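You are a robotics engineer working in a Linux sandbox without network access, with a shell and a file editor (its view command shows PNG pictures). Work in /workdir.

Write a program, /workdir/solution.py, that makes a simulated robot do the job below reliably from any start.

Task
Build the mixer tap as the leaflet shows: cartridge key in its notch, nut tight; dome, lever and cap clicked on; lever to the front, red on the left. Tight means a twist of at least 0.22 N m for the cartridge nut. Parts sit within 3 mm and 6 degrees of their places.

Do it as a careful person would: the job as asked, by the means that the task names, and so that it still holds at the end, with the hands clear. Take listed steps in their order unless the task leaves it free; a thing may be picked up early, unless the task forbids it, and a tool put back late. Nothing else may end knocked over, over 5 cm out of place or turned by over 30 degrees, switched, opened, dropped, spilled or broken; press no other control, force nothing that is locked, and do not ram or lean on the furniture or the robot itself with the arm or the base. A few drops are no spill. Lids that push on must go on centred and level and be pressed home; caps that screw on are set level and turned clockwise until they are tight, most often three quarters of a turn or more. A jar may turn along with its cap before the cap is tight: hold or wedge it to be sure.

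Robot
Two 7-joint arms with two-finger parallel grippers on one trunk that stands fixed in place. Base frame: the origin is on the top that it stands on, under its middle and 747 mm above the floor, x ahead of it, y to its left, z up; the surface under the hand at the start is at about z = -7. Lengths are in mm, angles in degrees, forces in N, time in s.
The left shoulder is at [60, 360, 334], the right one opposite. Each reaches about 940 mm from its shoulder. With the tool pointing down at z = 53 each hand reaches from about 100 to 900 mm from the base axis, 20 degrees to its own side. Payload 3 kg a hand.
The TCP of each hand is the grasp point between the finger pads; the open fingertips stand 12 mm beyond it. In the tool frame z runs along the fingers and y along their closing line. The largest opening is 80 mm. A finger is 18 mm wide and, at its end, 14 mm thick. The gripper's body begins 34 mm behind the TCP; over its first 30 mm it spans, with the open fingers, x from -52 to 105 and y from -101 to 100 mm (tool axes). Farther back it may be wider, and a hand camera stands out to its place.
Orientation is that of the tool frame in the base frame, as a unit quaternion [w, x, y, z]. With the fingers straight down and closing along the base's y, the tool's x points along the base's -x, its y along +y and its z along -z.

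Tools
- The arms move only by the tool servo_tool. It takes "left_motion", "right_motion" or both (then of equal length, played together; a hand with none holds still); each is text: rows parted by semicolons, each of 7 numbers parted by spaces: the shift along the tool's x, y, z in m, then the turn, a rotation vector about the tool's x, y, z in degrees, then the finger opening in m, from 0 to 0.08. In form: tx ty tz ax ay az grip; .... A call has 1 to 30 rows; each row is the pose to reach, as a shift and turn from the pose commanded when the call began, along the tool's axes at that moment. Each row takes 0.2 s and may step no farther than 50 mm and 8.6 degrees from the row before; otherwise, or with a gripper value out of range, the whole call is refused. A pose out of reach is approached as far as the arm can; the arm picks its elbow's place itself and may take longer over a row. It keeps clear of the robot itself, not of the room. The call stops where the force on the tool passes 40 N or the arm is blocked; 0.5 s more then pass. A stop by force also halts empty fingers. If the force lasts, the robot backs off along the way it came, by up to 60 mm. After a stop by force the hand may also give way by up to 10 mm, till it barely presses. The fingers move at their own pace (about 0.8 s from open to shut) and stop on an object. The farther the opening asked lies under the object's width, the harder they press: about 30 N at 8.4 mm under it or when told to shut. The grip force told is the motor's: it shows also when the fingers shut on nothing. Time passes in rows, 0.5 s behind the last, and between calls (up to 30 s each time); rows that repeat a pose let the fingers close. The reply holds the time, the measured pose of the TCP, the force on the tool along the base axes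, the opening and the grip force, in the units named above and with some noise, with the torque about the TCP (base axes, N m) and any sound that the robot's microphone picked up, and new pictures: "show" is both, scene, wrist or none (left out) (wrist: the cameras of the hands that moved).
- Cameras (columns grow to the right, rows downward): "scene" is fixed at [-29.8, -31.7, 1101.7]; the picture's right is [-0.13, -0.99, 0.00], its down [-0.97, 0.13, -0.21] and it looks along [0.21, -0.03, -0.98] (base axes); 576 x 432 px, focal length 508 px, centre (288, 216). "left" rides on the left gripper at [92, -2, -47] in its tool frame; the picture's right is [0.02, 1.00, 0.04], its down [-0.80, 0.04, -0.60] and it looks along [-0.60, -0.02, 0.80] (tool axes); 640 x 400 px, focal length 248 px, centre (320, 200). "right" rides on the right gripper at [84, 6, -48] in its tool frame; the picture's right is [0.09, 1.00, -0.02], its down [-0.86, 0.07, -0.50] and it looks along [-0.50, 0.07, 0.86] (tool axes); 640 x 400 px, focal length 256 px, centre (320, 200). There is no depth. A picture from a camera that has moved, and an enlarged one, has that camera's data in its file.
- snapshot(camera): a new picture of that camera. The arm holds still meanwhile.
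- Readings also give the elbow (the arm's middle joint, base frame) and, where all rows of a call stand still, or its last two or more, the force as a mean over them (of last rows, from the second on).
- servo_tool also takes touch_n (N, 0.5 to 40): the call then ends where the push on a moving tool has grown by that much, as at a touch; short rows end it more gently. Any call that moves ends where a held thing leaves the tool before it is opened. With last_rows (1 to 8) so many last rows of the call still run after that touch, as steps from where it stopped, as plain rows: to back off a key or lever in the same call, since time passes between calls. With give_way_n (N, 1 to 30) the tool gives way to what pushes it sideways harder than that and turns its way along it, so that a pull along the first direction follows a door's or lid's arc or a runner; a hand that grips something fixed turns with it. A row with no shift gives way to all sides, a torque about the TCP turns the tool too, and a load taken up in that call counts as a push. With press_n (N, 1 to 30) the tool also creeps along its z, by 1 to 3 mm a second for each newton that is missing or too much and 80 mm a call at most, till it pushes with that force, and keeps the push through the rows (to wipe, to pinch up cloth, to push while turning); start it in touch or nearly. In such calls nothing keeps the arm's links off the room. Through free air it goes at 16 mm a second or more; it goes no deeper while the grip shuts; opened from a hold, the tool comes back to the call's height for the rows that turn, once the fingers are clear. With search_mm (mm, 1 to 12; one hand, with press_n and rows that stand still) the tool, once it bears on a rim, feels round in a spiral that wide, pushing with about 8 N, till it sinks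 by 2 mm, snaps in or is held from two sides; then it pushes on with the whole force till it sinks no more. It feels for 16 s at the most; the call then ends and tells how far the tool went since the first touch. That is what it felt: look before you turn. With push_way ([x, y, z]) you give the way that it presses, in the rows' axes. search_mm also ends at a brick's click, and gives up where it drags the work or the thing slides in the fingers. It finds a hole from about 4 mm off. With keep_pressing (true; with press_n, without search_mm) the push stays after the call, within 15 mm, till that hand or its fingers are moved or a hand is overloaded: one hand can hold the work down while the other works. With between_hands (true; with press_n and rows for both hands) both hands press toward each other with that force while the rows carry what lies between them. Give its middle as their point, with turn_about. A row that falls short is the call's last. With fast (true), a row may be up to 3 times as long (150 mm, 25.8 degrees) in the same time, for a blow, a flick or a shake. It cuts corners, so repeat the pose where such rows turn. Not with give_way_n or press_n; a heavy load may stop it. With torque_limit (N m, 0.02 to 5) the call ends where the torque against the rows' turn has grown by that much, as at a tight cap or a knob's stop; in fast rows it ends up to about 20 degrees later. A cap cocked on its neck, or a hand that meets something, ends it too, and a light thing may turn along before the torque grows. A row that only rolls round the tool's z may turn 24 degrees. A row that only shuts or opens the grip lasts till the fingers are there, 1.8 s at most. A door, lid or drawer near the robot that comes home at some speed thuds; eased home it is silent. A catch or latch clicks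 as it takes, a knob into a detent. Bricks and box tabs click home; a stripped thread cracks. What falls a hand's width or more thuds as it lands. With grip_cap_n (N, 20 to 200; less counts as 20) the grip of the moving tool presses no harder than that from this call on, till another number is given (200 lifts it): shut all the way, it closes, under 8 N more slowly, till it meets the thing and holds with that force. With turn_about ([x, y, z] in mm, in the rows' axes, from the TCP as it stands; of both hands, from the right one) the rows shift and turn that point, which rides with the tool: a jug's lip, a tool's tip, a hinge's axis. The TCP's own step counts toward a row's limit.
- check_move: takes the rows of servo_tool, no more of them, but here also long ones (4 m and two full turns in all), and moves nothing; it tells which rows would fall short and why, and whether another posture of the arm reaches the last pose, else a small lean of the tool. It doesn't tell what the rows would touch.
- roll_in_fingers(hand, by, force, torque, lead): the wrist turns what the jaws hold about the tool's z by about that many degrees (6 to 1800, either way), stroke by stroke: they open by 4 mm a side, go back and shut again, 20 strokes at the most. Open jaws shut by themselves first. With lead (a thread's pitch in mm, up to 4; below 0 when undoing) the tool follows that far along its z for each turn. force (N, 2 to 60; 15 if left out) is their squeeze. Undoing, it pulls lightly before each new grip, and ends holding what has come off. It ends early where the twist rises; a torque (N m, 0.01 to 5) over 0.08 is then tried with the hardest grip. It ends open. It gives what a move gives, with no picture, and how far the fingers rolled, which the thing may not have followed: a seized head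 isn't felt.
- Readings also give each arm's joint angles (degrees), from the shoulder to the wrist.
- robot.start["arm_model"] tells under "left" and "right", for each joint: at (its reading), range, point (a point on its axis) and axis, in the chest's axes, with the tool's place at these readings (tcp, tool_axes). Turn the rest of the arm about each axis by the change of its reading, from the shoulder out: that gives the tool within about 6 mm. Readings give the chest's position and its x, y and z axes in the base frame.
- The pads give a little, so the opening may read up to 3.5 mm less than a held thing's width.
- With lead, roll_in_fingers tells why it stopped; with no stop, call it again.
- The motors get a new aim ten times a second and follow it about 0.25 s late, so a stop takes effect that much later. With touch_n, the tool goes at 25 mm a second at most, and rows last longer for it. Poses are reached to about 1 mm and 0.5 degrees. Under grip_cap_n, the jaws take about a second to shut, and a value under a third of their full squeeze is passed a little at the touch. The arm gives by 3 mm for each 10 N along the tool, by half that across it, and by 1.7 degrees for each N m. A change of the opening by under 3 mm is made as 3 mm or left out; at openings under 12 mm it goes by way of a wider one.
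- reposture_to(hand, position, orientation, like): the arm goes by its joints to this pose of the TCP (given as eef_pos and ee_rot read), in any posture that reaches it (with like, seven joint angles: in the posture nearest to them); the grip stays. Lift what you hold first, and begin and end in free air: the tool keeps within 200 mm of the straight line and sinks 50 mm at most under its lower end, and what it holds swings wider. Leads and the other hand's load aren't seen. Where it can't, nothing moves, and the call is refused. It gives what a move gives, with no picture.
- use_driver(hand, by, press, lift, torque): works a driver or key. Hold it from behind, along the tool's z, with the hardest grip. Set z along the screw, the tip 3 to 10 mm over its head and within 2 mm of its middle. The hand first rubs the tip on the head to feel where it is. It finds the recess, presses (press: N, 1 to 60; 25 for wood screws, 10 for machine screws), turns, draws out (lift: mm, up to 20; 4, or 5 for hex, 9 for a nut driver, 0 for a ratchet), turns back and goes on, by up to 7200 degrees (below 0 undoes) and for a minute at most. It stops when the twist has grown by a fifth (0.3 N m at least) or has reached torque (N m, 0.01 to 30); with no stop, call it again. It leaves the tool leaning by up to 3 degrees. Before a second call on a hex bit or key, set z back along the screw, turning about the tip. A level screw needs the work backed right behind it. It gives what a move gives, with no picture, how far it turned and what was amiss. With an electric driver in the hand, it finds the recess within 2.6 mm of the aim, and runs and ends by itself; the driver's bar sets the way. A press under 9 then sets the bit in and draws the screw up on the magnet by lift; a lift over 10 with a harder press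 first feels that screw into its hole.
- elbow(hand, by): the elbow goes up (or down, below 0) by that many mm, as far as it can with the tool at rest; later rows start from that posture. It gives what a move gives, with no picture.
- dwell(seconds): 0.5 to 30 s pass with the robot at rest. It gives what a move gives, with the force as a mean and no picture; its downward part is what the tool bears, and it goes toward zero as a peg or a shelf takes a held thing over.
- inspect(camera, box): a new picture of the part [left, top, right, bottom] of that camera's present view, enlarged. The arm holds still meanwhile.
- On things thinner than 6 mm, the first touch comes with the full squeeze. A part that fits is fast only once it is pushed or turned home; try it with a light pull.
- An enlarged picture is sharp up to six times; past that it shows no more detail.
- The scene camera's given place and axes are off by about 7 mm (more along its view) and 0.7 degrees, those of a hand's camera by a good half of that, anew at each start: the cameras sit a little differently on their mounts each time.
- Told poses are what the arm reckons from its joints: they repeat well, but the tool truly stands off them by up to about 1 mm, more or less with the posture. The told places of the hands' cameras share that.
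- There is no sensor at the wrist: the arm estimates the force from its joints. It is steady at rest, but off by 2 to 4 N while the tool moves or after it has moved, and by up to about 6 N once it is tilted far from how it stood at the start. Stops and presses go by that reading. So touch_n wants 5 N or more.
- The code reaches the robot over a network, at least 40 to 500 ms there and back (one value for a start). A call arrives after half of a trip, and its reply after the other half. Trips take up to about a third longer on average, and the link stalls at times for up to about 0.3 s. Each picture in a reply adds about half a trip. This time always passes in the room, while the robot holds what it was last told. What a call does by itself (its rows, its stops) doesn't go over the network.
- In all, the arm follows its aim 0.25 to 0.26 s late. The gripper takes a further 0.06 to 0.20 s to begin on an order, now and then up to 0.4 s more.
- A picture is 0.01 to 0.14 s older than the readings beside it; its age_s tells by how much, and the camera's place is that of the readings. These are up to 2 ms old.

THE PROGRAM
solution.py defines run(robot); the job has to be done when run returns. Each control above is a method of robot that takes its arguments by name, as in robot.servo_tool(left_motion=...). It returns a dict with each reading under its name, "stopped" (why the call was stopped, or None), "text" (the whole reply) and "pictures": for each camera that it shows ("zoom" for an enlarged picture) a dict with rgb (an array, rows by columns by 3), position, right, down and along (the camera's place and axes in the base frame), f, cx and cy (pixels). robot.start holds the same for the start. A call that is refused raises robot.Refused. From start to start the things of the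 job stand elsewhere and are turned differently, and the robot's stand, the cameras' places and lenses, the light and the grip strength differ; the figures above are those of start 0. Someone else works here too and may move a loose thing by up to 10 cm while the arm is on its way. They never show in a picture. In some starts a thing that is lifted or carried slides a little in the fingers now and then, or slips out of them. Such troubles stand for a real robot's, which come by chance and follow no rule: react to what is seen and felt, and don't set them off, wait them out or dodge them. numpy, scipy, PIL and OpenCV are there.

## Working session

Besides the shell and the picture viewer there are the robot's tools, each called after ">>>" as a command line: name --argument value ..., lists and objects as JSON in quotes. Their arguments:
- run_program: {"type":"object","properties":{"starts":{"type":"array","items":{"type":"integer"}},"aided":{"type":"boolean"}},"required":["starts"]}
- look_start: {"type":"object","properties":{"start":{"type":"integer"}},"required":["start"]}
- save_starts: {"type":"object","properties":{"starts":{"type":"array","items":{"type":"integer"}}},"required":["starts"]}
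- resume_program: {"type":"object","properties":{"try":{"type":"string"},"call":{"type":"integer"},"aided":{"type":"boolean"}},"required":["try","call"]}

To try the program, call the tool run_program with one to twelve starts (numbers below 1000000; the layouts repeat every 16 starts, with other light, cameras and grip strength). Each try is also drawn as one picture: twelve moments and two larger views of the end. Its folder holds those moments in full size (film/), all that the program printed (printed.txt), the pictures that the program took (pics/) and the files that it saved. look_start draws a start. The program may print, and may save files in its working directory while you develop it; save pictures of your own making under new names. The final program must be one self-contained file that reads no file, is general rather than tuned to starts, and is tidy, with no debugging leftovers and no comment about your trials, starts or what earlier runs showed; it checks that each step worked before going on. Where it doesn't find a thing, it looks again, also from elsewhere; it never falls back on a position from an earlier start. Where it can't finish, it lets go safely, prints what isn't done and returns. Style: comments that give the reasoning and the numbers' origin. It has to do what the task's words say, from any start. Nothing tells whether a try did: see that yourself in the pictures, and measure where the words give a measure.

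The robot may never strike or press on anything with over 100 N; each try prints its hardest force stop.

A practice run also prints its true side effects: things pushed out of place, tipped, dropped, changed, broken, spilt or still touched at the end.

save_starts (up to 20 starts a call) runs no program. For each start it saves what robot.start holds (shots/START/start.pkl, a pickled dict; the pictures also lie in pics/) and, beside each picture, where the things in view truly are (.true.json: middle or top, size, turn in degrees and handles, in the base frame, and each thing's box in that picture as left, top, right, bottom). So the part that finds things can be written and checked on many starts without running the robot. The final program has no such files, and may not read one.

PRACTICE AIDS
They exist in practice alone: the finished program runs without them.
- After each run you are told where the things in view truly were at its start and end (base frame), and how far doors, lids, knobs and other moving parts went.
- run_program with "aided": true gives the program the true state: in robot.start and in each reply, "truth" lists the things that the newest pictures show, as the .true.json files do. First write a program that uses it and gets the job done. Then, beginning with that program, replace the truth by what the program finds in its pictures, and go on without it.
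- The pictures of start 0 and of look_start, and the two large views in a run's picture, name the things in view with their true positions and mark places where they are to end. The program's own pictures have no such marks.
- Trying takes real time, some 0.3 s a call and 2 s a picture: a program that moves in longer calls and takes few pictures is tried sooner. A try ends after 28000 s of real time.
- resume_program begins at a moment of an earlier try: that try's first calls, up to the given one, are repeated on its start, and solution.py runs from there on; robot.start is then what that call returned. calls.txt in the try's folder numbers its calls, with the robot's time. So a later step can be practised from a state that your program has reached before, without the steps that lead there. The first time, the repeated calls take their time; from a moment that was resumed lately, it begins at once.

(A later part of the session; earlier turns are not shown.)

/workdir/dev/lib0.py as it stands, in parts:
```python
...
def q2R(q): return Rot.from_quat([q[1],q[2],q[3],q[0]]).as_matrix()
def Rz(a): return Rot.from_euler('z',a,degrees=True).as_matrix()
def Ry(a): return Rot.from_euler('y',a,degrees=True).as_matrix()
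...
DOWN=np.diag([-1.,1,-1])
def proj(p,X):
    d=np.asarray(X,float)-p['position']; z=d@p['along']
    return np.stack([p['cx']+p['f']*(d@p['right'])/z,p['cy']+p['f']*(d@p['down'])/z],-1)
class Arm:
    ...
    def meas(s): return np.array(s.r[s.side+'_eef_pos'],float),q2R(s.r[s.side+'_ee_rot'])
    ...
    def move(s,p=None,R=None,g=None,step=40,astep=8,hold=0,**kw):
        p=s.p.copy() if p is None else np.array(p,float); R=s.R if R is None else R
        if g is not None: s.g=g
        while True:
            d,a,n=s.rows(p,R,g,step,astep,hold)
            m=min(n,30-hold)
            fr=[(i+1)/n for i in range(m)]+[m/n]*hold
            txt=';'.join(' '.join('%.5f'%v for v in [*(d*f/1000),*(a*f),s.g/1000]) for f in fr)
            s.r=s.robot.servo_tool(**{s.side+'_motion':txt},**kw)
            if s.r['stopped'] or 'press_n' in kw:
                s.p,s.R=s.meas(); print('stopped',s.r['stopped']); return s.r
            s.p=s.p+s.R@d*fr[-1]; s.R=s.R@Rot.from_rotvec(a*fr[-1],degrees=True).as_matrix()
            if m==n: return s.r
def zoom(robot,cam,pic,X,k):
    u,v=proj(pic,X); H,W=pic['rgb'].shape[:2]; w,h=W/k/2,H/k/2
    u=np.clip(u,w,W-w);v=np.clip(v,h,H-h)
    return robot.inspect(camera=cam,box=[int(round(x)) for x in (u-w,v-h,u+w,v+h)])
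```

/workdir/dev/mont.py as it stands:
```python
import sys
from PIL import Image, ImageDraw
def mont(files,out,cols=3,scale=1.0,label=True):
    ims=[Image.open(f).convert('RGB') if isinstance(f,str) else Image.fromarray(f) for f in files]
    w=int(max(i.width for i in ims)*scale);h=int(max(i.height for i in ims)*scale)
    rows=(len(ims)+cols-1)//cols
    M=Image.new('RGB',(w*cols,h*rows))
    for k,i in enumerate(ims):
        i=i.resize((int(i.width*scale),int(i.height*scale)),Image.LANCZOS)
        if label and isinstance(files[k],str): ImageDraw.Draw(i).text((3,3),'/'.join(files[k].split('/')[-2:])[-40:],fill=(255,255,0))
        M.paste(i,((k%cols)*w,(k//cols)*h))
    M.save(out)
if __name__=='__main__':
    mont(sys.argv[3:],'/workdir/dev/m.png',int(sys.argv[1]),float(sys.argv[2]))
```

>>> run_program --starts '[14]' --aided true

```text
start 14: the program ran to its end; ended at 28 s after 30 calls; force stops 0; side effects: none; picture: runs/006_start14/film.png
truly, at the start (base frame, mm): glide ring middle [247.0, 326.0, 18.0], turned 119.0 degrees; swivel spout middle [405.0, 203.0, 22.0], turned 19.0 degrees; glide ring middle [253.0, 259.0, 19.0], turned -88.0 degrees; mixer cartridge middle [157.0, -159.0, 30.0], turned -28.0 degrees; heat stop ring middle [255.0, 196.0, 20.0], turned 0.0 degrees; cartridge nut middle [244.0, 40.0, 7.0], turned 9.0 degrees; dome cover middle [366.0, -323.0, 11.0], turned 79.0 degrees; mixer lever middle [441.0, -130.0, 14.0], turned 152.0 degrees; red and blue index cap middle [281.0, -281.0, 4.0], turned -91.0 degrees; leaflet middle [615.0, 7.0, 130.0], turned -77.0 degrees; tap parts board middle [295.0, 261.0, 14.0], turned -88.0 degrees; pipe clips carton middle [703.0, -409.0, 34.0], turned -21.0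 degrees; tap grease carton middle [628.0, 506.0, 17.0], turned -79.0 degrees
truly, at the end (base frame, mm): glide ring middle [247.0, 326.0, 18.0], turned 119.0 degrees; swivel spout middle [405.0, 203.0, 22.0], turned 19.0 degrees; glide ring middle [253.0, 259.0, 19.0], turned -88.0 degrees; mixer cartridge middle [157.0, -159.0, 30.0], turned -28.0 degrees; heat stop ring middle [255.0, 196.0, 20.0], turned 0.0 degrees; cartridge nut middle [244.0, 40.0, 7.0], turned 9.0 degrees; mixer lever middle [441.0, -130.0, 14.0], turned 152.0 degrees; red and blue index cap middle [281.0, -281.0, 4.0], turned -91.0 degrees; tap parts board middle [295.0, 261.0, 14.0], turned -88.0 degrees; leaflet middle [615.0, 7.0, 130.0], turned -77.0 degrees; tap grease carton middle [628.0, 506.0, 17.0], turned -79.0 degrees
er', 'centre': [441.0, -130.0, 14.0], 'size': [45.0, 111.0, 34.0], 'yaw': 152.0, 'tilt': 0, 'foot_top_z': [-2.0, 31.0]}, {'name': 'red and blue index cap', 'centre': [281.0, -281.0, 4.0], 'size': [18.0, 18.0, 13.0], 'yaw': -91.0, 'tilt': 0, 'foot_top_z': [-2.0, 10.0]}, {'name': 'tap parts board', 'centre': [295.0, 261.0, 14.0], 'size': [205.0, 149.0, 32.0], 'yaw': -88.0, 'tilt': 0, 'foot_top_z': [-2.0, 30.0]}, {'name': 'leaflet', 'centre': [615.0, 7.0, 130.0], 'size': [420.0, 193.0, 265.0], 'yaw': -77.0, 'tilt': 0, 'foot_top_z': [-2.0, 263.0]}, {'name': 'tap grease carton', 'centre': [628.0, 506.0, 17.0], 'size': [99.0, 39.0, 39.0], 'yaw': -79.0, 'tilt': 0, 'foot_top_z': [-2.0, 37.0]}], 'pictures': {}}
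{'stopped': None, 'text': 'every row is in reach', 'every row is in reach': '', 'truth': [{'name': 'glide ring', 'centre': [247.0, 326.0, 18.0], 'size': [51.0, 51.0, 6.0], 'yaw': 119.0, 'tilt': 7, 'foot_top_z': [11.0, 26.0]}, {'name': 'swivel spout', 'centre': [405.0, 203.0, 22.0], 'size': [51.0, 158.0, 60.0], 'yaw': 19.0, 'tilt': 18, 'foot_top_z': [-30.0, 74.0]}, {'name': 'glide ring', 'centre': [253.0, 259.0, 19.0], 'size': [51.0, 51.0, 6.0], 'yaw': -88.0, 'tilt': 0, 'foot_top_z': [16.0, 22.0]}, {'name': 'mixer cartridge', 'centre': [157.0, -159.0, 30.0], 'size': [35.0, 38.0, 64.0], 'yaw': -28.0, 'tilt': 0, 'foot_top_z': [-2.0, 62.0]}, {'name': 'heat stop ring', 'centre': [255.0, 196.0, 20.0], 'size': [33.0, 33.0, 8.0], 'yaw': 0.0, 'tilt': 0, 'foot_top_z': [16.0, 24.0]}, {'name': 'cartridge nut', 'centre': [244.0, 40.0, 7.0], 'size': [47.0, 47.0, 18.0], 'yaw': 9.0, 'tilt': 0, 'foot_top_z': [-2.0, 16.0]}, {'name': 'dome cover', 'centre': [366.0, -323.0, 11.0], 'size': [53.0, 53.0, 28.0], 'yaw': 79.0, 'tilt': 0, 'foot_top_z': [-2.0, 25.0]}, {'name': 'mixer lever', 'centre': [441.0, -130.0, 14.0], 'size': [45.0, 111.0, 34.0], 'yaw': 152.0, 'tilt': 0, 'foot_top_z': [-2.0, 31.0]}, {'name': 'red and blue index cap', 'centre': [281.0, -281.0, 4.0], 'size': [18.0, 18.0, 13.0], 'yaw': -91.0, 'tilt': 0, 'foot_top_z': [-2.0, 10.0]}, {'name': 'tap parts board', 'centre': [295.0, 261.0, 14.0], 'size': [205.0, 149.0, 32.0], 'yaw': -88.0, 'tilt': 0, 'foot_top_z': [-2.0, 30.0]}, {'name': 'leaflet', 'centre': [615.0, 7.0, 130.0], 'size': [420.0, 193.0, 265.0], 'yaw': -77.0, 'tilt': 0, 'foot_top_z': [-2.0, 263.0]}, {'name': 'tap grease carton', 'centre': [628.0, 506.0, 17.0], 'size': [99.0, 39.0, 39.0], 'yaw': -79.0, 'tilt': 0, 'foot_top_z': [-2.0, 37.0]}], 'pictures': {}}
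```

```bash
cd /workdir/runs/006_start14; grep -v -E "^(left_|right_|chest|time)" printed.txt | sed "s/'truth'.*//" | cut -c1-700; python3 ../../dev/mont.py 3 1 h0.png h1.png h2.png h3.png p0.png p1.png
```

```text
right joints allow a turn about the tool's z of: [230.0, -170.0]
right joints allow a turn about the tool's z of: [250.0, -120.0]
right joints allow a turn about the tool's z of: [250.0, -140.0]
{'stopped': None, 'text': "right hand would fall short: row 3 (row 3: the arm would meet the robot's body; short by 63.0 mm and 0.0 degrees; no clear posture reaches the last pose from here)", 'right hand would fall short': "row 3 (row 3: the arm would meet the robot's body; short by 63.0 mm and 0.0 degrees; no clear posture reaches the last pose from here)", 
{'stopped': None, 'text': 'right hand would fall short: row 2 (row 2: joint 2, 7 at its end (1 is at the shoulder); short by 1.0 mm and 57.0 degrees; another posture of the arm reaches the last pose)', 'right hand would fall short': 'row 2 (row 2: joint 2, 7 at its end (1 is at the shoulder); short by 1.0 mm and 57.0 degrees; another posture of the arm reaches the last pose)', 
{'stopped': None, 'text': 'every row is in reach', 'every row is in reach': '', 
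```

View /workdir/dev/m.png

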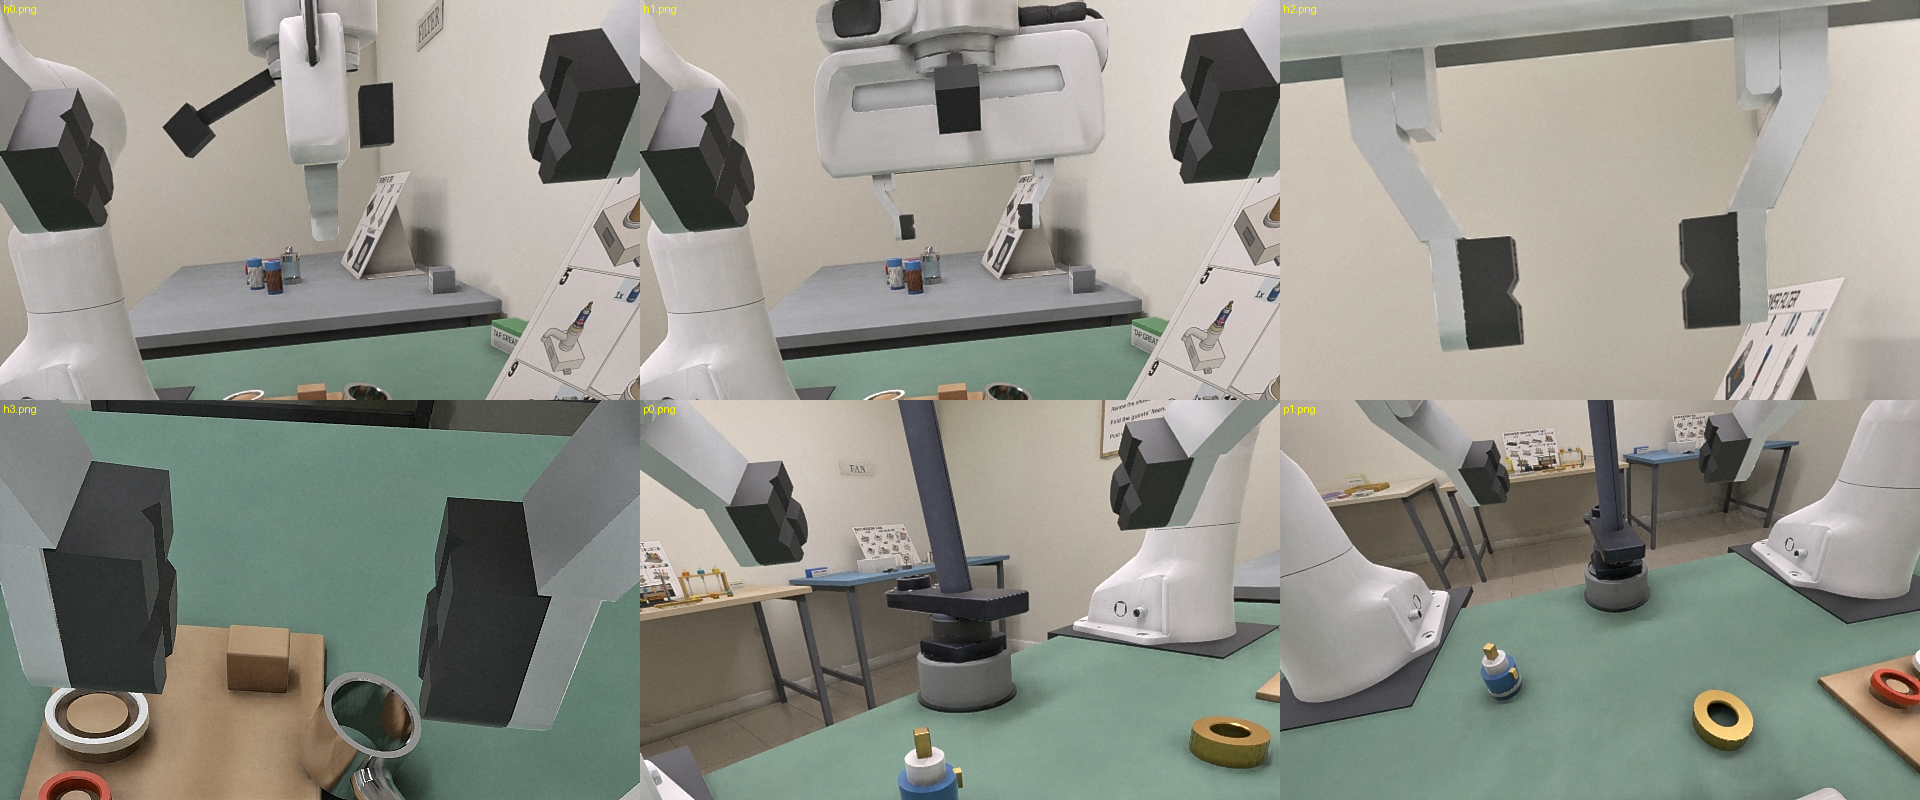

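```bash
cd /workdir
python3 - <<'EOF'
s=open('dev/lib0.py').read()
s=s.replace("""            if m==n: return s.r
""","""            pm,Rm=s.meas()
            if np.linalg.norm(pm-s.p)>2.5 or Rot.from_matrix(Rm.T@s.R).magnitude()>0.02:
                print('short',pm-s.p,[l for l in s.r['text'].split('\\n') if not l.startswith(('left_','right_','chest','time'))]); s.p,s.R=pm,Rm; return s.r
            if m==n: return s.r
""")
open('dev/lib0.py','w').write(s)
EOF
cat dev/lib0.py > solution.py; cat >> solution.py <<'EOF'
import pickle
def run(robot):
    L=Arm(robot,'left');R=Arm(robot,'right')
    out={}
    L.move([350,600,340])
    R.move([400,-400,330])
    R.move([300,-600,200])
    def grab(n,A,X,k):
        pic=dict(robot.start['pictures'][A.side])
        p0=np.array(robot.start[A.side+'_eef_pos']);R0=q2R(robot.start[A.side+'_ee_rot'])
        p1,R1=A.meas();M=R1@R0.T
        pic['position']=p1+M@(pic['position']-p0)
        for a in('right','down','along'): pic[a]=M@pic[a]
        r=zoom(robot,A.side,pic,X,k)
        out[n]=(r['pictures']['zoom'],{k:v for k,v in A.r.items() if k not in('pictures','truth')})
    for g in (80,45,15):
        R.move(g=g,hold=4)
        for sg in(-1,1):
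            grab(f'pad{g}_{sg}',R,R.p+R.R@[0,sg*(g/2+5),0],4)
    R.move([350,-300,250],g=80)
    body=np.array([365,-2,90.])
    i=0
    for yaw,tilt,off in [(0,0,[0,0,40]),(0,0,[40,0,80]),(0,0,[-40,30,30]),(60,0,[0,0,40]),(120,0,[0,0,40]),(-60,0,[0,0,40]),(-120,0,[0,0,40]),(0,-25,[0,0,50]),(0,20,[0,0,60])]:
        R.move([*(body+off)[:2],180],Rz(yaw/2)@DOWN)
        R.move(body+off,Rz(yaw)@DOWN@Ry(tilt),hold=2)
        grab(f'body{i}',R,body,2.5); grab(f'wide{i}',R,body,1); i+=1
    pickle.dump(out,open('views.pkl','wb'))
EOF
```

```text
(no output)
```

>>> run_program --starts '[14]' --aided true

```text
start 14: the program ran to its end; ended at 54 s after 49 calls; force stops 0; side effects: none; picture: runs/007_start14/film.png
truly, at the start (base frame, mm): glide ring middle [247.0, 326.0, 18.0], turned 119.0 degrees; swivel spout middle [405.0, 203.0, 22.0], turned 19.0 degrees; glide ring middle [253.0, 259.0, 19.0], turned -88.0 degrees; mixer cartridge middle [157.0, -159.0, 30.0], turned -28.0 degrees; heat stop ring middle [255.0, 196.0, 20.0], turned 0.0 degrees; cartridge nut middle [244.0, 40.0, 7.0], turned 9.0 degrees; dome cover middle [366.0, -323.0, 11.0], turned 79.0 degrees; mixer lever middle [441.0, -130.0, 14.0], turned 152.0 degrees; red and blue index cap middle [281.0, -281.0, 4.0], turned -91.0 degrees; leaflet middle [615.0, 7.0, 130.0], turned -77.0 degrees; tap parts board middle [295.0, 261.0, 14.0], turned -88.0 degrees; pipe clips carton middle [703.0, -409.0, 34.0], turned -21.0 degrees; tap grease carton middle [628.0, 506.0, 17.0], turned -79.0 degrees
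truly, at the end (base frame, mm): glide ring middle [247.0, 326.0, 18.0], turned 119.0 degrees; swivel spout middle [405.0, 203.0, 22.0], turned 19.0 degrees; glide ring middle [253.0, 259.0, 19.0], turned -88.0 degrees; heat stop ring middle [255.0, 196.0, 20.0], turned 0.0 degrees; cartridge nut middle [244.0, 40.0, 7.0], turned 9.0 degrees; dome cover middle [366.0, -323.0, 11.0], turned 79.0 degrees; mixer lever middle [441.0, -130.0, 14.0], turned 152.0 degrees; red and blue index cap middle [281.0, -281.0, 4.0], turned -91.0 degrees; leaflet middle [615.0, 7.0, 130.0], turned -77.0 degrees; tap parts board middle [295.0, 261.0, 14.0], turned -88.0 degrees; tap grease carton middle [628.0, 506.0, 17.0], turned -79.0 degrees
short [0.4 0.4 4.2] ["right hand out of reach, approached as far as the arm can: row 8 (row 8: the arm would meet the robot's body; short by 4.0 mm and 5.0 degrees)", "right joints allow a turn about the tool's z of: [0.0, -360.0]"]
```

```bash
cd /workdir && python3 -c "
import sys,pickle,numpy as np; sys.path.insert(0,'dev')
from mont import mont
from lib0 import *
d=pickle.load(open('runs/007_start14/views.pkl','rb'))
for k,(z,r) in d.items():
    if k[0]=='w': continue
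    p=np.array(r['right_eef_pos']);R=q2R(r['right_ee_rot'])
    print(k,r['right_gripper_width'],r['right_joint angles'],(R.T@(z['position']-p)).round(2),(R.T@z['along']).round(4),z['f'],z['cx'],z['cy'])
mont([d[k][0]['rgb'] for k in ['pad80_-1','pad80_1','pad45_-1','pad45_1','pad15_-1','body0']],'dev/m.png',3)
"
```

```text
pad80_-1 80.0 [-15.5, -27.6, -33.8, 164.5, -23.0, 41.3, -28.5] [ 92.6   0.2 -50.7] [-0.5226  0.0569  0.8506] 1027.4 852.0 -400.0
pad80_1 80.0 [-15.5, -27.6, -33.8, 164.5, -23.0, 41.3, -28.5] [ 92.6   0.2 -50.7] [-0.5226  0.0569  0.8506] 1027.4 -152.0 -332.0
pad45_-1 44.9 [-15.5, -27.6, -33.8, 164.5, -23.0, 41.3, -28.5] [ 92.6   0.1 -50.8] [-0.5227  0.0568  0.8506] 1027.4 648.0 -400.0
pad45_1 44.9 [-15.5, -27.6, -33.8, 164.5, -23.0, 41.3, -28.5] [ 92.6   0.1 -50.8] [-0.5227  0.0568  0.8506] 1027.4 36.0 -352.0
pad15_-1 15.1 [-15.5, -27.6, -33.8, 164.5, -23.0, 41.3, -28.5] [ 92.6   0.1 -50.8] [-0.5227  0.0568  0.8506] 1027.4 480.0 -400.0
pad15_1 15.1 [-15.5, -27.6, -33.8, 164.5, -23.0, 41.3, -28.5] [ 92.6   0.1 -50.8] [-0.5227  0.0568  0.8506] 1027.4 200.0 -372.0
body0 80.0 [25.6, 8.9, 23.1, 143.2, -7.4, 28.9, 55.0] [ 9.27e+01  1.00e-02 -5.09e+01] [-0.5223  0.0584  0.8508] 642.1 342.5 35.0
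body1 80.0 [23.2, 6.8, 22.5, 137.5, -4.5, 36.4, 49.4] [ 92.5   -0.29 -50.8 ] [-0.5222  0.0581  0.8509] 642.1 362.5 307.5
body2 80.0 [29.1, 10.7, 25.2, 143.2, -10.0, 27.7, 62.9] [ 9.25e+01 -9.00e-02 -5.06e+01] [-0.5219  0.0581  0.8511] 642.1 470.0 -100.0
body3 80.0 [20.6, 9.2, 27.7, 143.4, -8.9, 28.6, -4.2] [ 92.47   0.1  -50.61] [-0.5219  0.057   0.8511] 642.1 340.0 35.0
body4 80.0 [16.7, 9.7, 31.5, 142.9, -10.5, 29.4, -62.8] [ 9.297e+01  6.000e-02 -5.055e+01] [-0.5238  0.0587  0.8498] 642.1 342.5 35.0
body5 80.0 [28.3, 8.8, 20.4, 143.1, -6.3, 29.0, 114.1] [ 92.65   0.37 -50.39] [-0.522   0.0558  0.8511] 642.1 345.0 37.5
body6 80.0 [133.8, 58.0, -83.1, 136.9, 71.0, 63.1, 119.1] [ 92.55   0.13 -50.31] [-0.5237  0.0562  0.8501] 642.1 345.0 50.0
body7 80.0 [142.7, 48.8, -75.2, 146.4, 66.8, 24.3, 13.8] [ 92.98   0.16 -50.9 ] [-0.5217  0.0576  0.8511] 642.1 347.5 140.0
body8 80.0 [115.8, 34.3, -73.1, 129.6, 50.1, 68.6, 9.7] [ 92.85   0.16 -50.63] [-0.5232  0.057   0.8503] 642.1 340.0 25.0
```

View /workdir/dev/m.png

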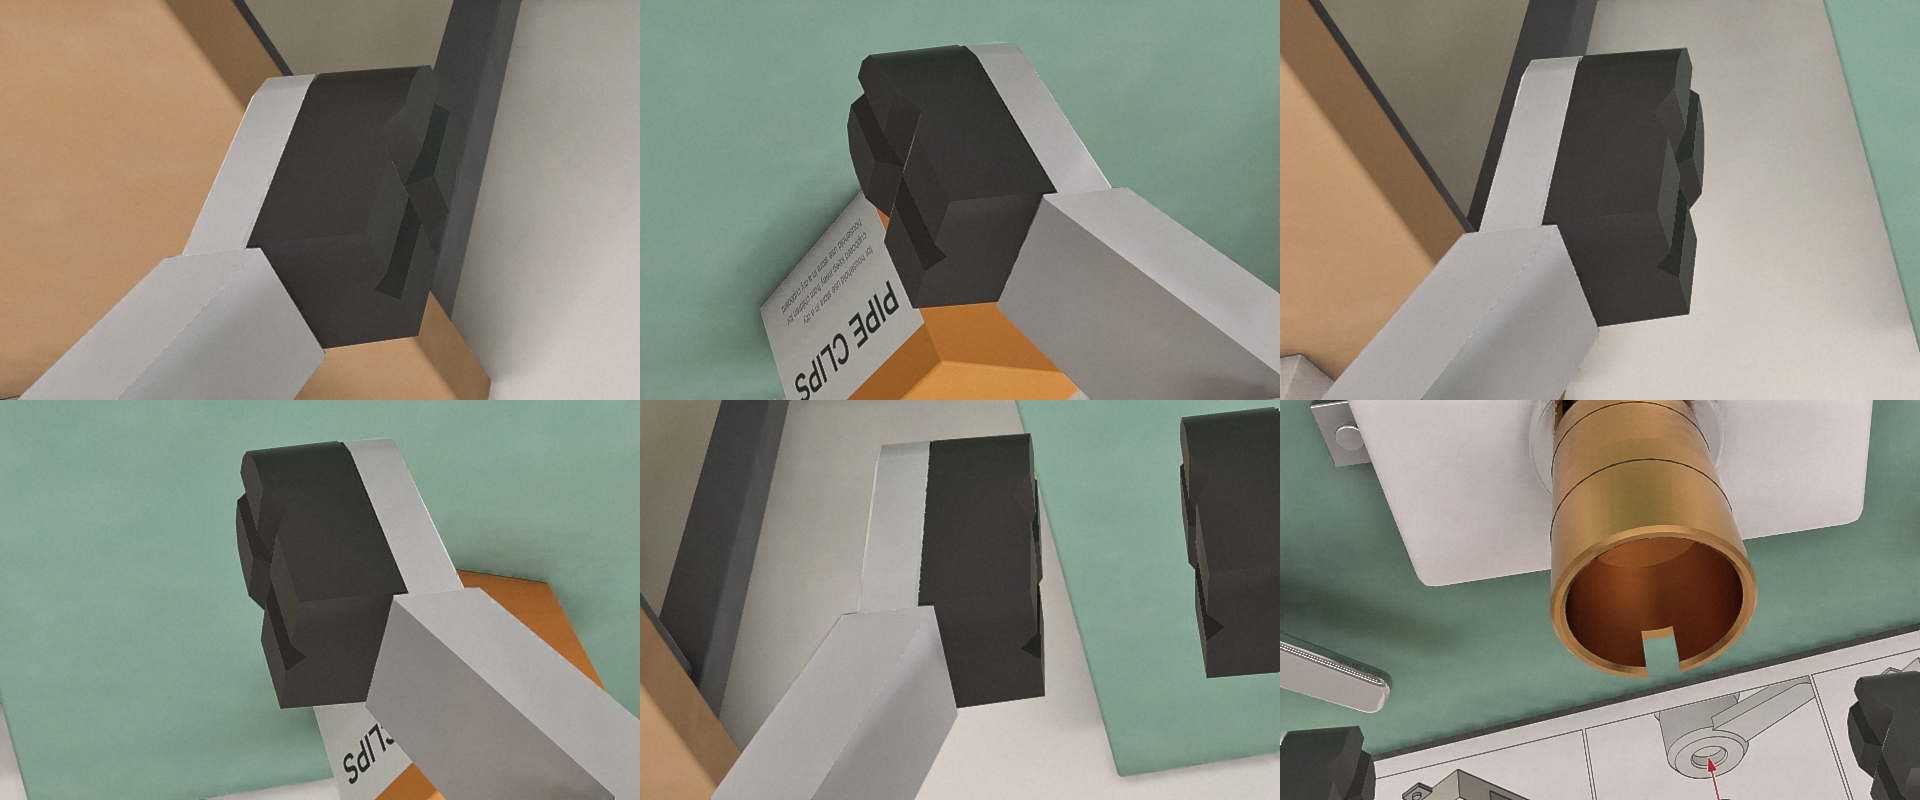

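```bash
cd /workdir && cat > dev/padgeo.py <<'EOF'
import sys,pickle,numpy as np; sys.path.insert(0,'dev')
from lib0 import *
from scipy.optimize import least_squares
d=pickle.load(open('runs/007_start14/views.pkl','rb'))
obs={'pad80_-1':[(316,75),(430,66),(248,248),(261,249),(323,348),(418,336)],
'pad45_-1':[(303,57),(407,48),(264,226),(277,226),(318,326),(409,314)],
'pad15_-1':[(291,41),(391,34),(279,205),(294,206),(317,308),(405,296)],
'pad80_1':[(324,46),(228,55),(417,192),(404,195),(357,302),(273,308)],
'pad45_1':[(342,43),(247,51),(407,193),(394,195),(366,302),(281,308)]}
def res(x):
    out=[]
    P=x[6:].reshape(-1,3)
    for k,o in obs.items():
        z,r=d[k];sg=int(k.split('_')[1]);w=r['right_gripper_width']
        p=np.array(r['right_eef_pos']);R=q2R(r['right_ee_rot'])
        dR=Rot.from_rotvec(x[3:6],degrees=True).as_matrix()
        c=dict(z);c['position']=R.T@(z['position']-p)+x[:3]
        for a in('right','down','along'):c[a]=dR@R.T@z[a]
        Q=P.copy();Q[:,1]=sg*(Q[:,1]+w/2)
        out.append((proj(c,Q)-o).ravel())
    out.append(x[:3]/4*.5);out.append(x[3:6]/.4*.5)
    return np.concatenate(out)
s=least_squares(res,np.zeros(6+18));print(s.x[:6].round(2));print(s.x[6:].reshape(-1,3).round(2),np.std(s.fun))
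EOF
python3 dev/padgeo.py
cat > dev/ba.py <<'EOF'
import sys,pickle,numpy as np,cv2; sys.path.insert(0,'dev')
from lib0 import *
from scipy.optimize import least_squares
d=pickle.load(open('runs/007_start14/views.pkl','rb'))
V=[d[f'wide{i}'][0] for i in range(9)]
sift=cv2.SIFT_create(contrastThreshold=0.02)
F=[sift.detectAndCompute(cv2.cvtColor(v['rgb'],cv2.COLOR_RGB2GRAY),None) for v in V]
M=[]
for i in range(9):
    for j in range(i):
        m=[a for a,b in cv2.BFMatcher().knnMatch(F[i][1],F[j][1],k=2) if a.distance<.7*b.distance]
        if m: M.append((i,j,np.array([F[i][0][a.queryIdx].pt for a in m]),np.array([F[j][0][a.trainIdx].pt for a in m])))
def ray(v,uv,x):
    A=np.c_[v['right'],v['down'],v['along']]
    n=(uv+.25-[v['cx'],v['cy']])/v['f']; n=n*(1+x[6]+x[7]*(n**2).sum(1,keepdims=True))
    r=np.c_[n,np.ones(len(n))]@(A@Rot.from_rotvec(x[3:6],degrees=True).as_matrix()).T
    return v['position']+A@x[:3],r/np.linalg.norm(r,axis=1,keepdims=True)
def res(x):
    o=[]
    for i,j,a,b in M:
        p,r=ray(V[i],a,x);q,s=ray(V[j],b,x)
        t=(q-p)/np.linalg.norm(q-p)
        o.append(256*(np.cross(r,s)@t)/np.sqrt((np.cross(r,t)**2).sum(1)+(np.cross(s,t)**2).sum(1)))
    return np.concatenate(o)
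r0=res(np.zeros(8));keep=abs(r0)<6;print(keep.sum(),len(keep))
for n in(6,8):
    s=least_squares(lambda x:res(np.r_[x,np.zeros(8-n)])[keep],np.zeros(n),loss='cauchy',f_scale=.3)
    z,r=d['wide0'];R=q2R(r['right_ee_rot']);A=R.T@np.c_[z['right'],z['down'],z['along']]
    print(s.x.round(4),np.median(abs(s.fun)),'tool frame',(A@s.x[:3]).round(2),(A@s.x[3:6]).round(2))
EOF
python3 dev/ba.py
```

```text
[-0.   -1.81 -0.   -0.06  0.06 -0.12]
[[  4.77   9.56  13.37]
 [  3.08   0.09  14.51]
 [  5.78   9.37  -2.74]
 [  5.91   8.16  -2.96]
 [-11.48   8.22  -2.87]
 [-11.89   0.16  -2.47]] 0.9682555877571235
575 1189
[-1.9154 -0.8323 -3.0835  0.3203  0.217  -0.1838] 0.2249472781988065 tool frame [ 2.38 -2.03 -2.02] [-0.1   0.29 -0.3 ]
[-1.9479e+00 -8.9820e-01 -2.9664e+00  2.9740e-01  2.2670e-01 -1.8070e-01
 -6.0000e-04  1.3000e-03] 0.2133050053916037 tool frame [ 2.38 -2.05 -1.89] [-0.11  0.27 -0.3 ]
```

```bash
cd /workdir && cat > dev/vis0.py <<'EOF'
import numpy as np, cv2
from scipy.spatial.transform import Rotation as Rot
from scipy.optimize import least_squares
def rv(v): return Rot.from_rotvec(v,degrees=True).as_matrix()
class View:
    def __init__(s,pic,fix=np.zeros(6)):
        s.rgb=pic['rgb'];s.f=pic['f'];s.c0=np.array([pic['cx'],pic['cy']])-.5
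        A=np.c_[pic['right'],pic['down'],pic['along']]
        s.A0=Rot.from_matrix(A).as_matrix();s.p0=np.array(pic['position'],float);s.fix(fix)
        im=cv2.GaussianBlur(s.rgb.astype(np.float32),(0,0),1.0)
        s.gx=cv2.Sobel(im,-1,1,0)/8;s.gy=cv2.Sobel(im,-1,0,1)/8
    def fix(s,x): s.A=s.A0@rv(x[3:6]);s.p=s.p0+s.A0@x[:3];return s
    def proj(s,X):
        d=(X-s.p)@s.A;return s.c0+s.f*d[...,:2]/d[...,2:]
    def ray(s,uv):
        n=(np.asarray(uv,float)-s.c0)/s.f
        return np.concatenate([n,np.ones_like(n[...,:1])],-1)@s.A.T
    def hit(s,uv,z):
        r=s.ray(uv);return s.p+r*((z-s.p[2])/r[...,2:])
    def samp(s,im,uv):
        sh=uv.shape[:-1];m=uv.reshape(-1,2).astype(np.float32);n=len(m);pad=(-n)%1000
        m=np.r_[m,np.zeros((pad,2),np.float32)].reshape(-1,1000,2)
        return cv2.remap(im,m,None,cv2.INTER_LINEAR).reshape(n+pad,-1)[:n].reshape(*sh,-1)
    def edge(s,uv,n):
        return np.linalg.norm(s.samp(s.gx,uv)*n[...,:1]+s.samp(s.gy,uv)*n[...,1:],axis=-1)
    def normals(s,P,T):
        uv=s.proj(P);t=s.proj(P+T*.01)-uv;t/=np.linalg.norm(t,axis=-1,keepdims=True)+1e-12
        return uv,t[...,::-1]*[1,-1]
def circle(c,r,n=90,R=np.eye(3)):
    a=np.arange(n)*2*np.pi/n;u=np.c_[np.cos(a),np.sin(a),0*a]
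    return c+r*u@R.T,np.c_[-u[:,1],u[:,0],0*a]@R.T
def match(v,P,T,reach):
    uv,n=v.normals(P,T);o=np.arange(-reach,reach+.01,.25)
    e=v.edge(uv[:,None]+o[None,:,None]*n[:,None],n[:,None])
    pk=np.zeros_like(e,bool);pk[:,1:-1]=(e[:,1:-1]>e[:,:-2])&(e[:,1:-1]>=e[:,2:])
    w=np.minimum(e,12)*pk*np.exp(-.5*(o/reach*1.3)**2);i=w.argmax(1);st=(e*pk)[np.arange(len(i)),i]
    return uv+o[i,None]*n,n,st>2.5
def rzmap(views,c,rs,zs,R=np.eye(3)):
    out=np.zeros((len(zs),len(rs)))
    U,T=circle(np.zeros(3),1,120,R)
    for v in views:
        for i,z in enumerate(zs):
            P=c+R[:,2]*z+rs[:,None,None]*U
            uv,n=v.normals(P,T);out[i]+=np.minimum(v.edge(uv,n),10).mean(1)
    return out/len(views)
def peaks(m,rs,zs,n=10):
    from scipy.ndimage import maximum_filter
    i,j=np.nonzero(m==maximum_filter(m,7));o=np.argsort(-m[i,j])[:n]
    return [(round(float(rs[j[k]]),2),round(float(zs[i[k]]),2),round(float(m[i[k],j[k]]),1)) for k in o]
def draw(v,curves,im=None,col=(255,0,255)):
    im=v.rgb.copy() if im is None else im
    for P in curves:
        for u in v.proj(P): 
            if np.all(abs(u)<5000): cv2.circle(im,(int(round(u[0])),int(round(u[1]))),1,col,-1)
    return im
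EOF
cat > dev/body1.py <<'EOF'
import sys,pickle; sys.path.insert(0,'dev')
from vis0 import *
from lib0 import q2R
from mont import mont
d=pickle.load(open('runs/007_start14/views.pkl','rb'))
x0=np.array([-1.9154,-0.8323,-3.0835,0.3203,0.217,-0.1838])
V=[View(d[f'body{i}'][0],x0) for i in range(9)]
best=[]
for z in np.arange(80,115,1.):
    c=V[0].hit([373,205],z)
    for dx in np.arange(-3,3,.5):
        m=rzmap(V,c+[dx,0,0],np.arange(16,21,.25),[0]);best.append((m.max(),z,dx,16+m.argmax()*.25))
_,z,dx,r=max(best);c=V[0].hit([373,205],z)+[dx,0,0];print(c,r)
x=np.r_[x0,c,r]
for reach in(4,3,2,2):
    M=[match(v.fix(x),*circle(x[6:9],x[9]),reach) for v in V]
    f=lambda x:np.concatenate([((v.fix(x).proj(circle(x[6:9],x[9])[0])-u)*n).sum(1)[ok] for v,(u,n,ok) in zip(V,M)]+[(x[:6]-x0)*[1,1,1,30,30,30]])
    s=least_squares(f,x,loss='cauchy',f_scale=1);x=s.x;print(x.round(2),np.median(abs(s.fun)),len(s.fun))
[v.fix(x) for v in V]
rs=np.arange(14,30,.1);zs=np.arange(-80,3,.15)
print(peaks(rzmap(V,x[6:9],rs,zs),rs,zs,16))
mont([draw(v,[circle(x[6:9],x[9],40)[0]]) for v in V],'dev/m.png',3,.8)
EOF
python3 dev/body1.py
```

```text
[364.98593675   7.40363084  92.        ] 17.75
[-1.7600e+00 -3.3000e-01 -3.9200e+00  4.2000e-01  2.1000e-01 -1.0000e-01
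  3.6481e+02  7.6600e+00  9.2760e+01  1.7750e+01] 0.5482247534055026 787
[-1.7700e+00 -3.4000e-01 -4.1900e+00  4.0000e-01  2.2000e-01 -1.1000e-01
  3.6479e+02  7.7000e+00  9.2920e+01  1.7750e+01] 0.49388412905796963 773
[-1.780e+00 -4.200e-01 -4.210e+00  3.500e-01  2.200e-01 -1.100e-01
  3.648e+02  7.690e+00  9.301e+01  1.774e+01] 0.48008984670524063 742
[-1.7500e+00 -3.7000e-01 -4.3300e+00  3.3000e-01  2.2000e-01 -1.0000e-01
  3.6482e+02  7.6800e+00  9.3210e+01  1.7730e+01] 0.4740132293208653 747
[(17.7, 0.1, 9.2), (20.7, 0.1, 9.1), (20.0, 1.15, 8.4), (18.8, 1.15, 8.0), (21.2, -21.35, 6.1), (20.0, -1.55, 5.8), (20.8, -46.25, 5.1), (21.1, -47.3, 5.1), (20.5, -48.35, 4.7), (25.7, -58.25, 4.4), (20.8, -57.65, 4.3), (20.8, -30.35, 3.9), (20.9, -5.75, 3.8), (20.9, -34.1, 3.7), (21.0, -39.8, 3.7), (20.9, -9.8, 3.6)]
```

View /workdir/dev/m.png

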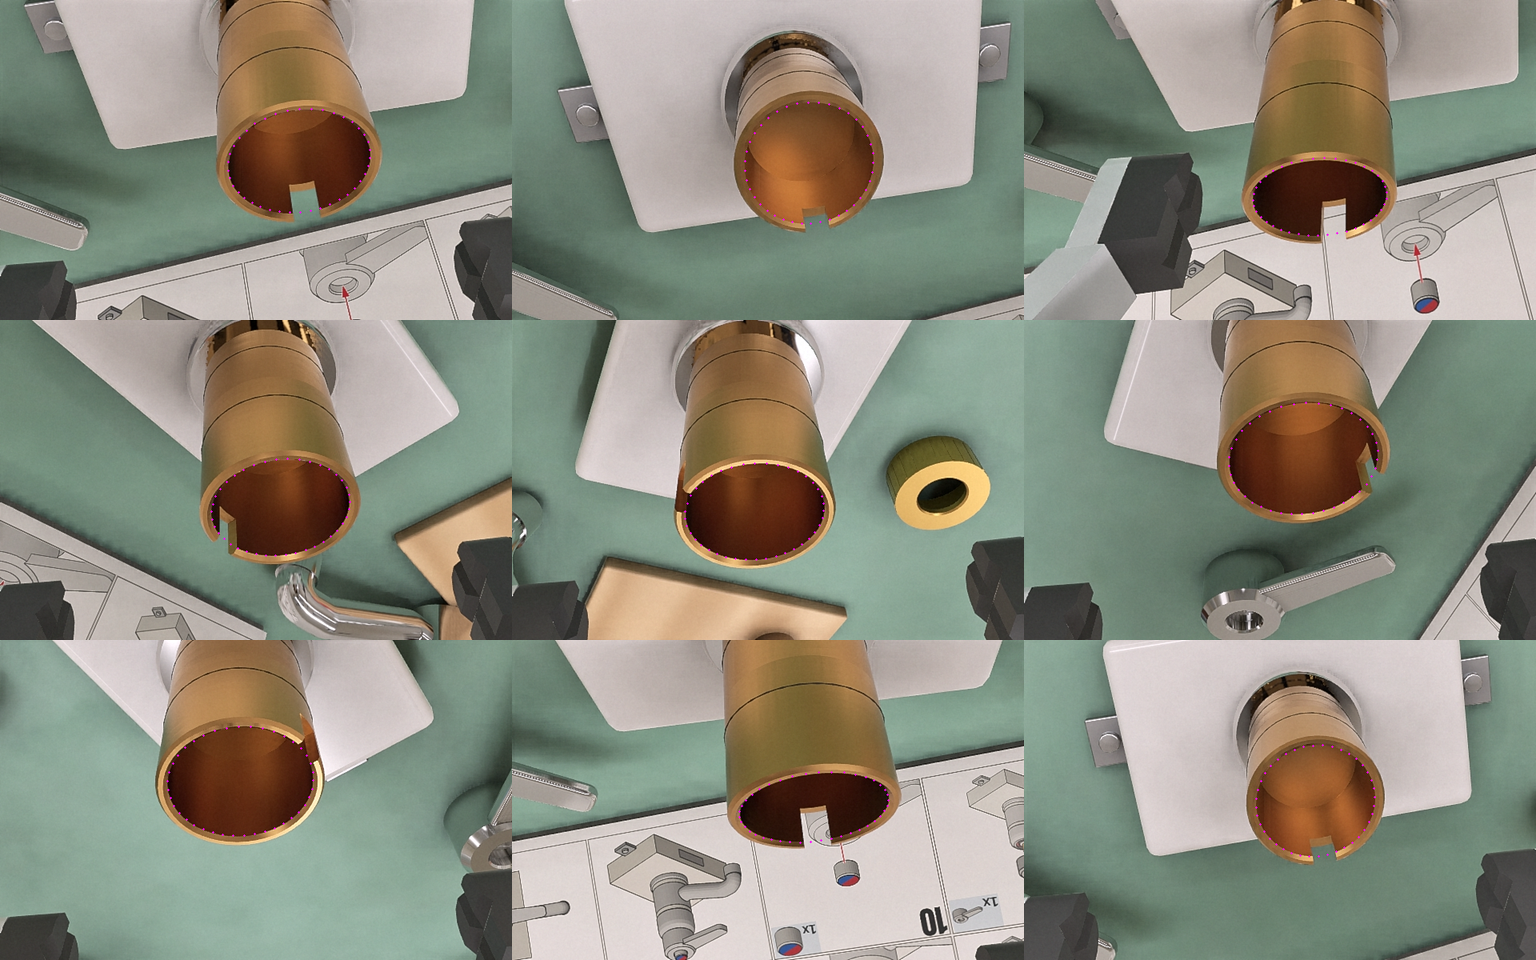

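```bash
cd /workdir
cat dev/lib0.py > solution.py; cat >> solution.py <<'EOF'
import pickle
def run(robot):
    T={t['name']:np.array(t['centre']) for t in robot.start['truth']}
    L=Arm(robot,'left');R=Arm(robot,'right')
    out={}
    L.move([350,650,340])
    R.move([350,-200,330])
    def grab(n,A,X,k):
        pic=dict(robot.start['pictures'][A.side])
        p0=np.array(robot.start[A.side+'_eef_pos']);R0=q2R(robot.start[A.side+'_ee_rot'])
        p1,R1=A.meas();M=R1@R0.T
        pic['position']=p1+M@(pic['position']-p0)
        for a in('right','down','along'): pic[a]=M@pic[a]
        r=zoom(robot,A.side,pic,X,k)
        out[n]=(r['pictures']['zoom'],{k:v for k,v in A.r.items() if k not in('pictures','truth')})
    T['hub']=np.array([388,253,30.]);T['base']=np.array([365,8,30.]);T['post']=np.array([30,0,100.])
    for n,key,k in [('cart','mixer cartridge',2.5),('cap','red and blue index cap',6),('dome','dome cover',4),('lever','mixer lever',2.5),('base','base',1.6),('nut','cartridge nut',4),('stop','heat stop ring',5),('ring','glide ring',4),('hub','hub',3),('spout','swivel spout',1.6)]:
        X=T[key];az=np.degrees(np.arctan2(X[1]+360,X[0]-60))
        for i,dy in enumerate([60,125,185] if n in('cart','cap') else [-70,10,90,170]):
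            Rt=Rz(az+dy)@DOWN
            if i==0: R.move(R=Rz(az+50)@DOWN)
            p=np.r_[X[:2],125 if n!='base' else 150]-Rt[:,0]*(0 if n in('cart','cap') else 20)
            R.move(p,Rt,hold=2)
            grab(f'{n}{i}',R,X,k)
        R.move([R.p[0],R.p[1],140],Rz(az+60)@DOWN)
    for i,(p,yaw) in enumerate([([250,100,200],200),([250,-50,200],170),([170,-150,200],130)]):
        R.move(p,Rz(yaw)@DOWN@Ry(-10),hold=2);grab(f'post{i}',R,T['post'],1.3)
    pickle.dump(out,open('views.pkl','wb'))
EOF
```

```text
(no output)
```

>>> run_program --starts '[14]' --aided true

```text
start 14: the program ran to its end; ended at 167 s after 104 calls; force stops 0; side effects: none; picture: runs/008_start14/film.png
truly, at the start (base frame, mm): glide ring middle [247.0, 326.0, 18.0], turned 119.0 degrees; swivel spout middle [405.0, 203.0, 22.0], turned 19.0 degrees; glide ring middle [253.0, 259.0, 19.0], turned -88.0 degrees; mixer cartridge middle [157.0, -159.0, 30.0], turned -28.0 degrees; heat stop ring middle [255.0, 196.0, 20.0], turned 0.0 degrees; cartridge nut middle [244.0, 40.0, 7.0], turned 9.0 degrees; dome cover middle [366.0, -323.0, 11.0], turned 79.0 degrees; mixer lever middle [441.0, -130.0, 14.0], turned 152.0 degrees; red and blue index cap middle [281.0, -281.0, 4.0], turned -91.0 degrees; leaflet middle [615.0, 7.0, 130.0], turned -77.0 degrees; tap parts board middle [295.0, 261.0, 14.0], turned -88.0 degrees; pipe clips carton middle [703.0, -409.0, 34.0], turned -21.0 degrees; tap grease carton middle [628.0, 506.0, 17.0], turned -79.0 degrees
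truly, at the end (base frame, mm): glide ring middle [247.0, 326.0, 18.0], turned 119.0 degrees; swivel spout middle [405.0, 203.0, 22.0], turned 19.0 degrees; glide ring middle [253.0, 259.0, 19.0], turned -88.0 degrees; mixer cartridge middle [157.0, -159.0, 30.0], turned -28.0 degrees; heat stop ring middle [255.0, 196.0, 20.0], turned 0.0 degrees; cartridge nut middle [244.0, 40.0, 7.0], turned 9.0 degrees; mixer lever middle [441.0, -130.0, 14.0], turned 152.0 degrees; tap parts board middle [295.0, 261.0, 14.0], turned -88.0 degrees; tap grease carton middle [628.0, 506.0, 17.0], turned -79.0 degrees
 "right joints allow a turn about the tool's z of: [240.0, -80.0]"]
short [57.8 -8.7 60.3] ['right hand out of reach, approached as far as the arm can: row 2 (row 2: joint 2, 4 at its end (1 is at the shoulder); short by 7.0 mm and 8.0 degrees)', "right joints allow a turn about the tool's z of: [250.0, -70.0]"]
short [ 1.4  2.  34.3] ['right hand out of reach, approached as far as the arm can: row 1 (row 1: joint 2, 4 at its end (1 is at the shoulder); short by 12.0 mm and 2.0 degrees)', "right joints allow a turn about the tool's z of: [240.0, -80.0]"]
short [1.3 2.1 0.7] ["right joints allow a turn about the tool's z of: [0.0, 0.0]"]
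short [-63.4 117.3  49.9] ['right hand out of reach, approached as far as the arm can: row 1 (row 1: joint 2, 4 at its end (1 is at the shoulder); short by 37.0 mm and 2.0 degrees)', "right joints allow a turn about the tool's z of: [180.0, -140.0]"]
short [-59.4 112.9  48. ] ['right hand out of reach, approached as far as the arm can: row 1 (row 1: joint 2, 4 at its end (1 is at the shoulder); short by 8.0 mm and 4.0 degrees)', "right joints allow a turn about the tool's z of: [190.0, -130.0]"]
short [-54.  107.4  45.6] ['right hand out of reach, approached as far as the arm can: row 2 (row 2: joint 2, 4 at its end (1 is at the shoulder); short by 9.0 mm and 8.0 degrees)', "right joints allow a turn about the tool's z of: [200.0, -120.0]"]
short [ 1.1  1.7 21.2] ['right hand out of reach, approached as far as the arm can: row 1 (row 1: joint 2, 4 at its end (1 is at the shoulder); short by 21.0 mm and 1.0 degrees)', "right joints allow a turn about the tool's z of: [200.0, -120.0]"]
short [2.2 1.3 0.2] ["right joints allow a turn about the tool's z of: [0.0, 0.0]"]
short [-144.84696679  170.23682685   36.4       ] ['right hand out of reach, approached as far as the arm can: row 1 (row 1: joint 2, 4 at its end (1 is at the shoulder); short by 15.0 mm and 8.0 degrees)', "right joints allow a turn about the tool's z of: [170.0, -150.0]"]
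short [-81.83683466  76.88780945  18.9       ] ["right hand out of reach, approached as far as the arm can: row 3 (row 3: the arm would meet the robot's body; short by 6.0 mm and 1.0 degrees)", "right joints allow a turn about the tool's z of: [50.0, -150.0]"]
short [21.4 28.9  0.2] ["right hand out of reach, approached as far as the arm can: row 5 (row 5: the arm would meet the robot's body; short by 15.0 mm and 5.0 degrees)", "right joints allow a turn about the tool's z of: [170.0, 0.0]"]
```

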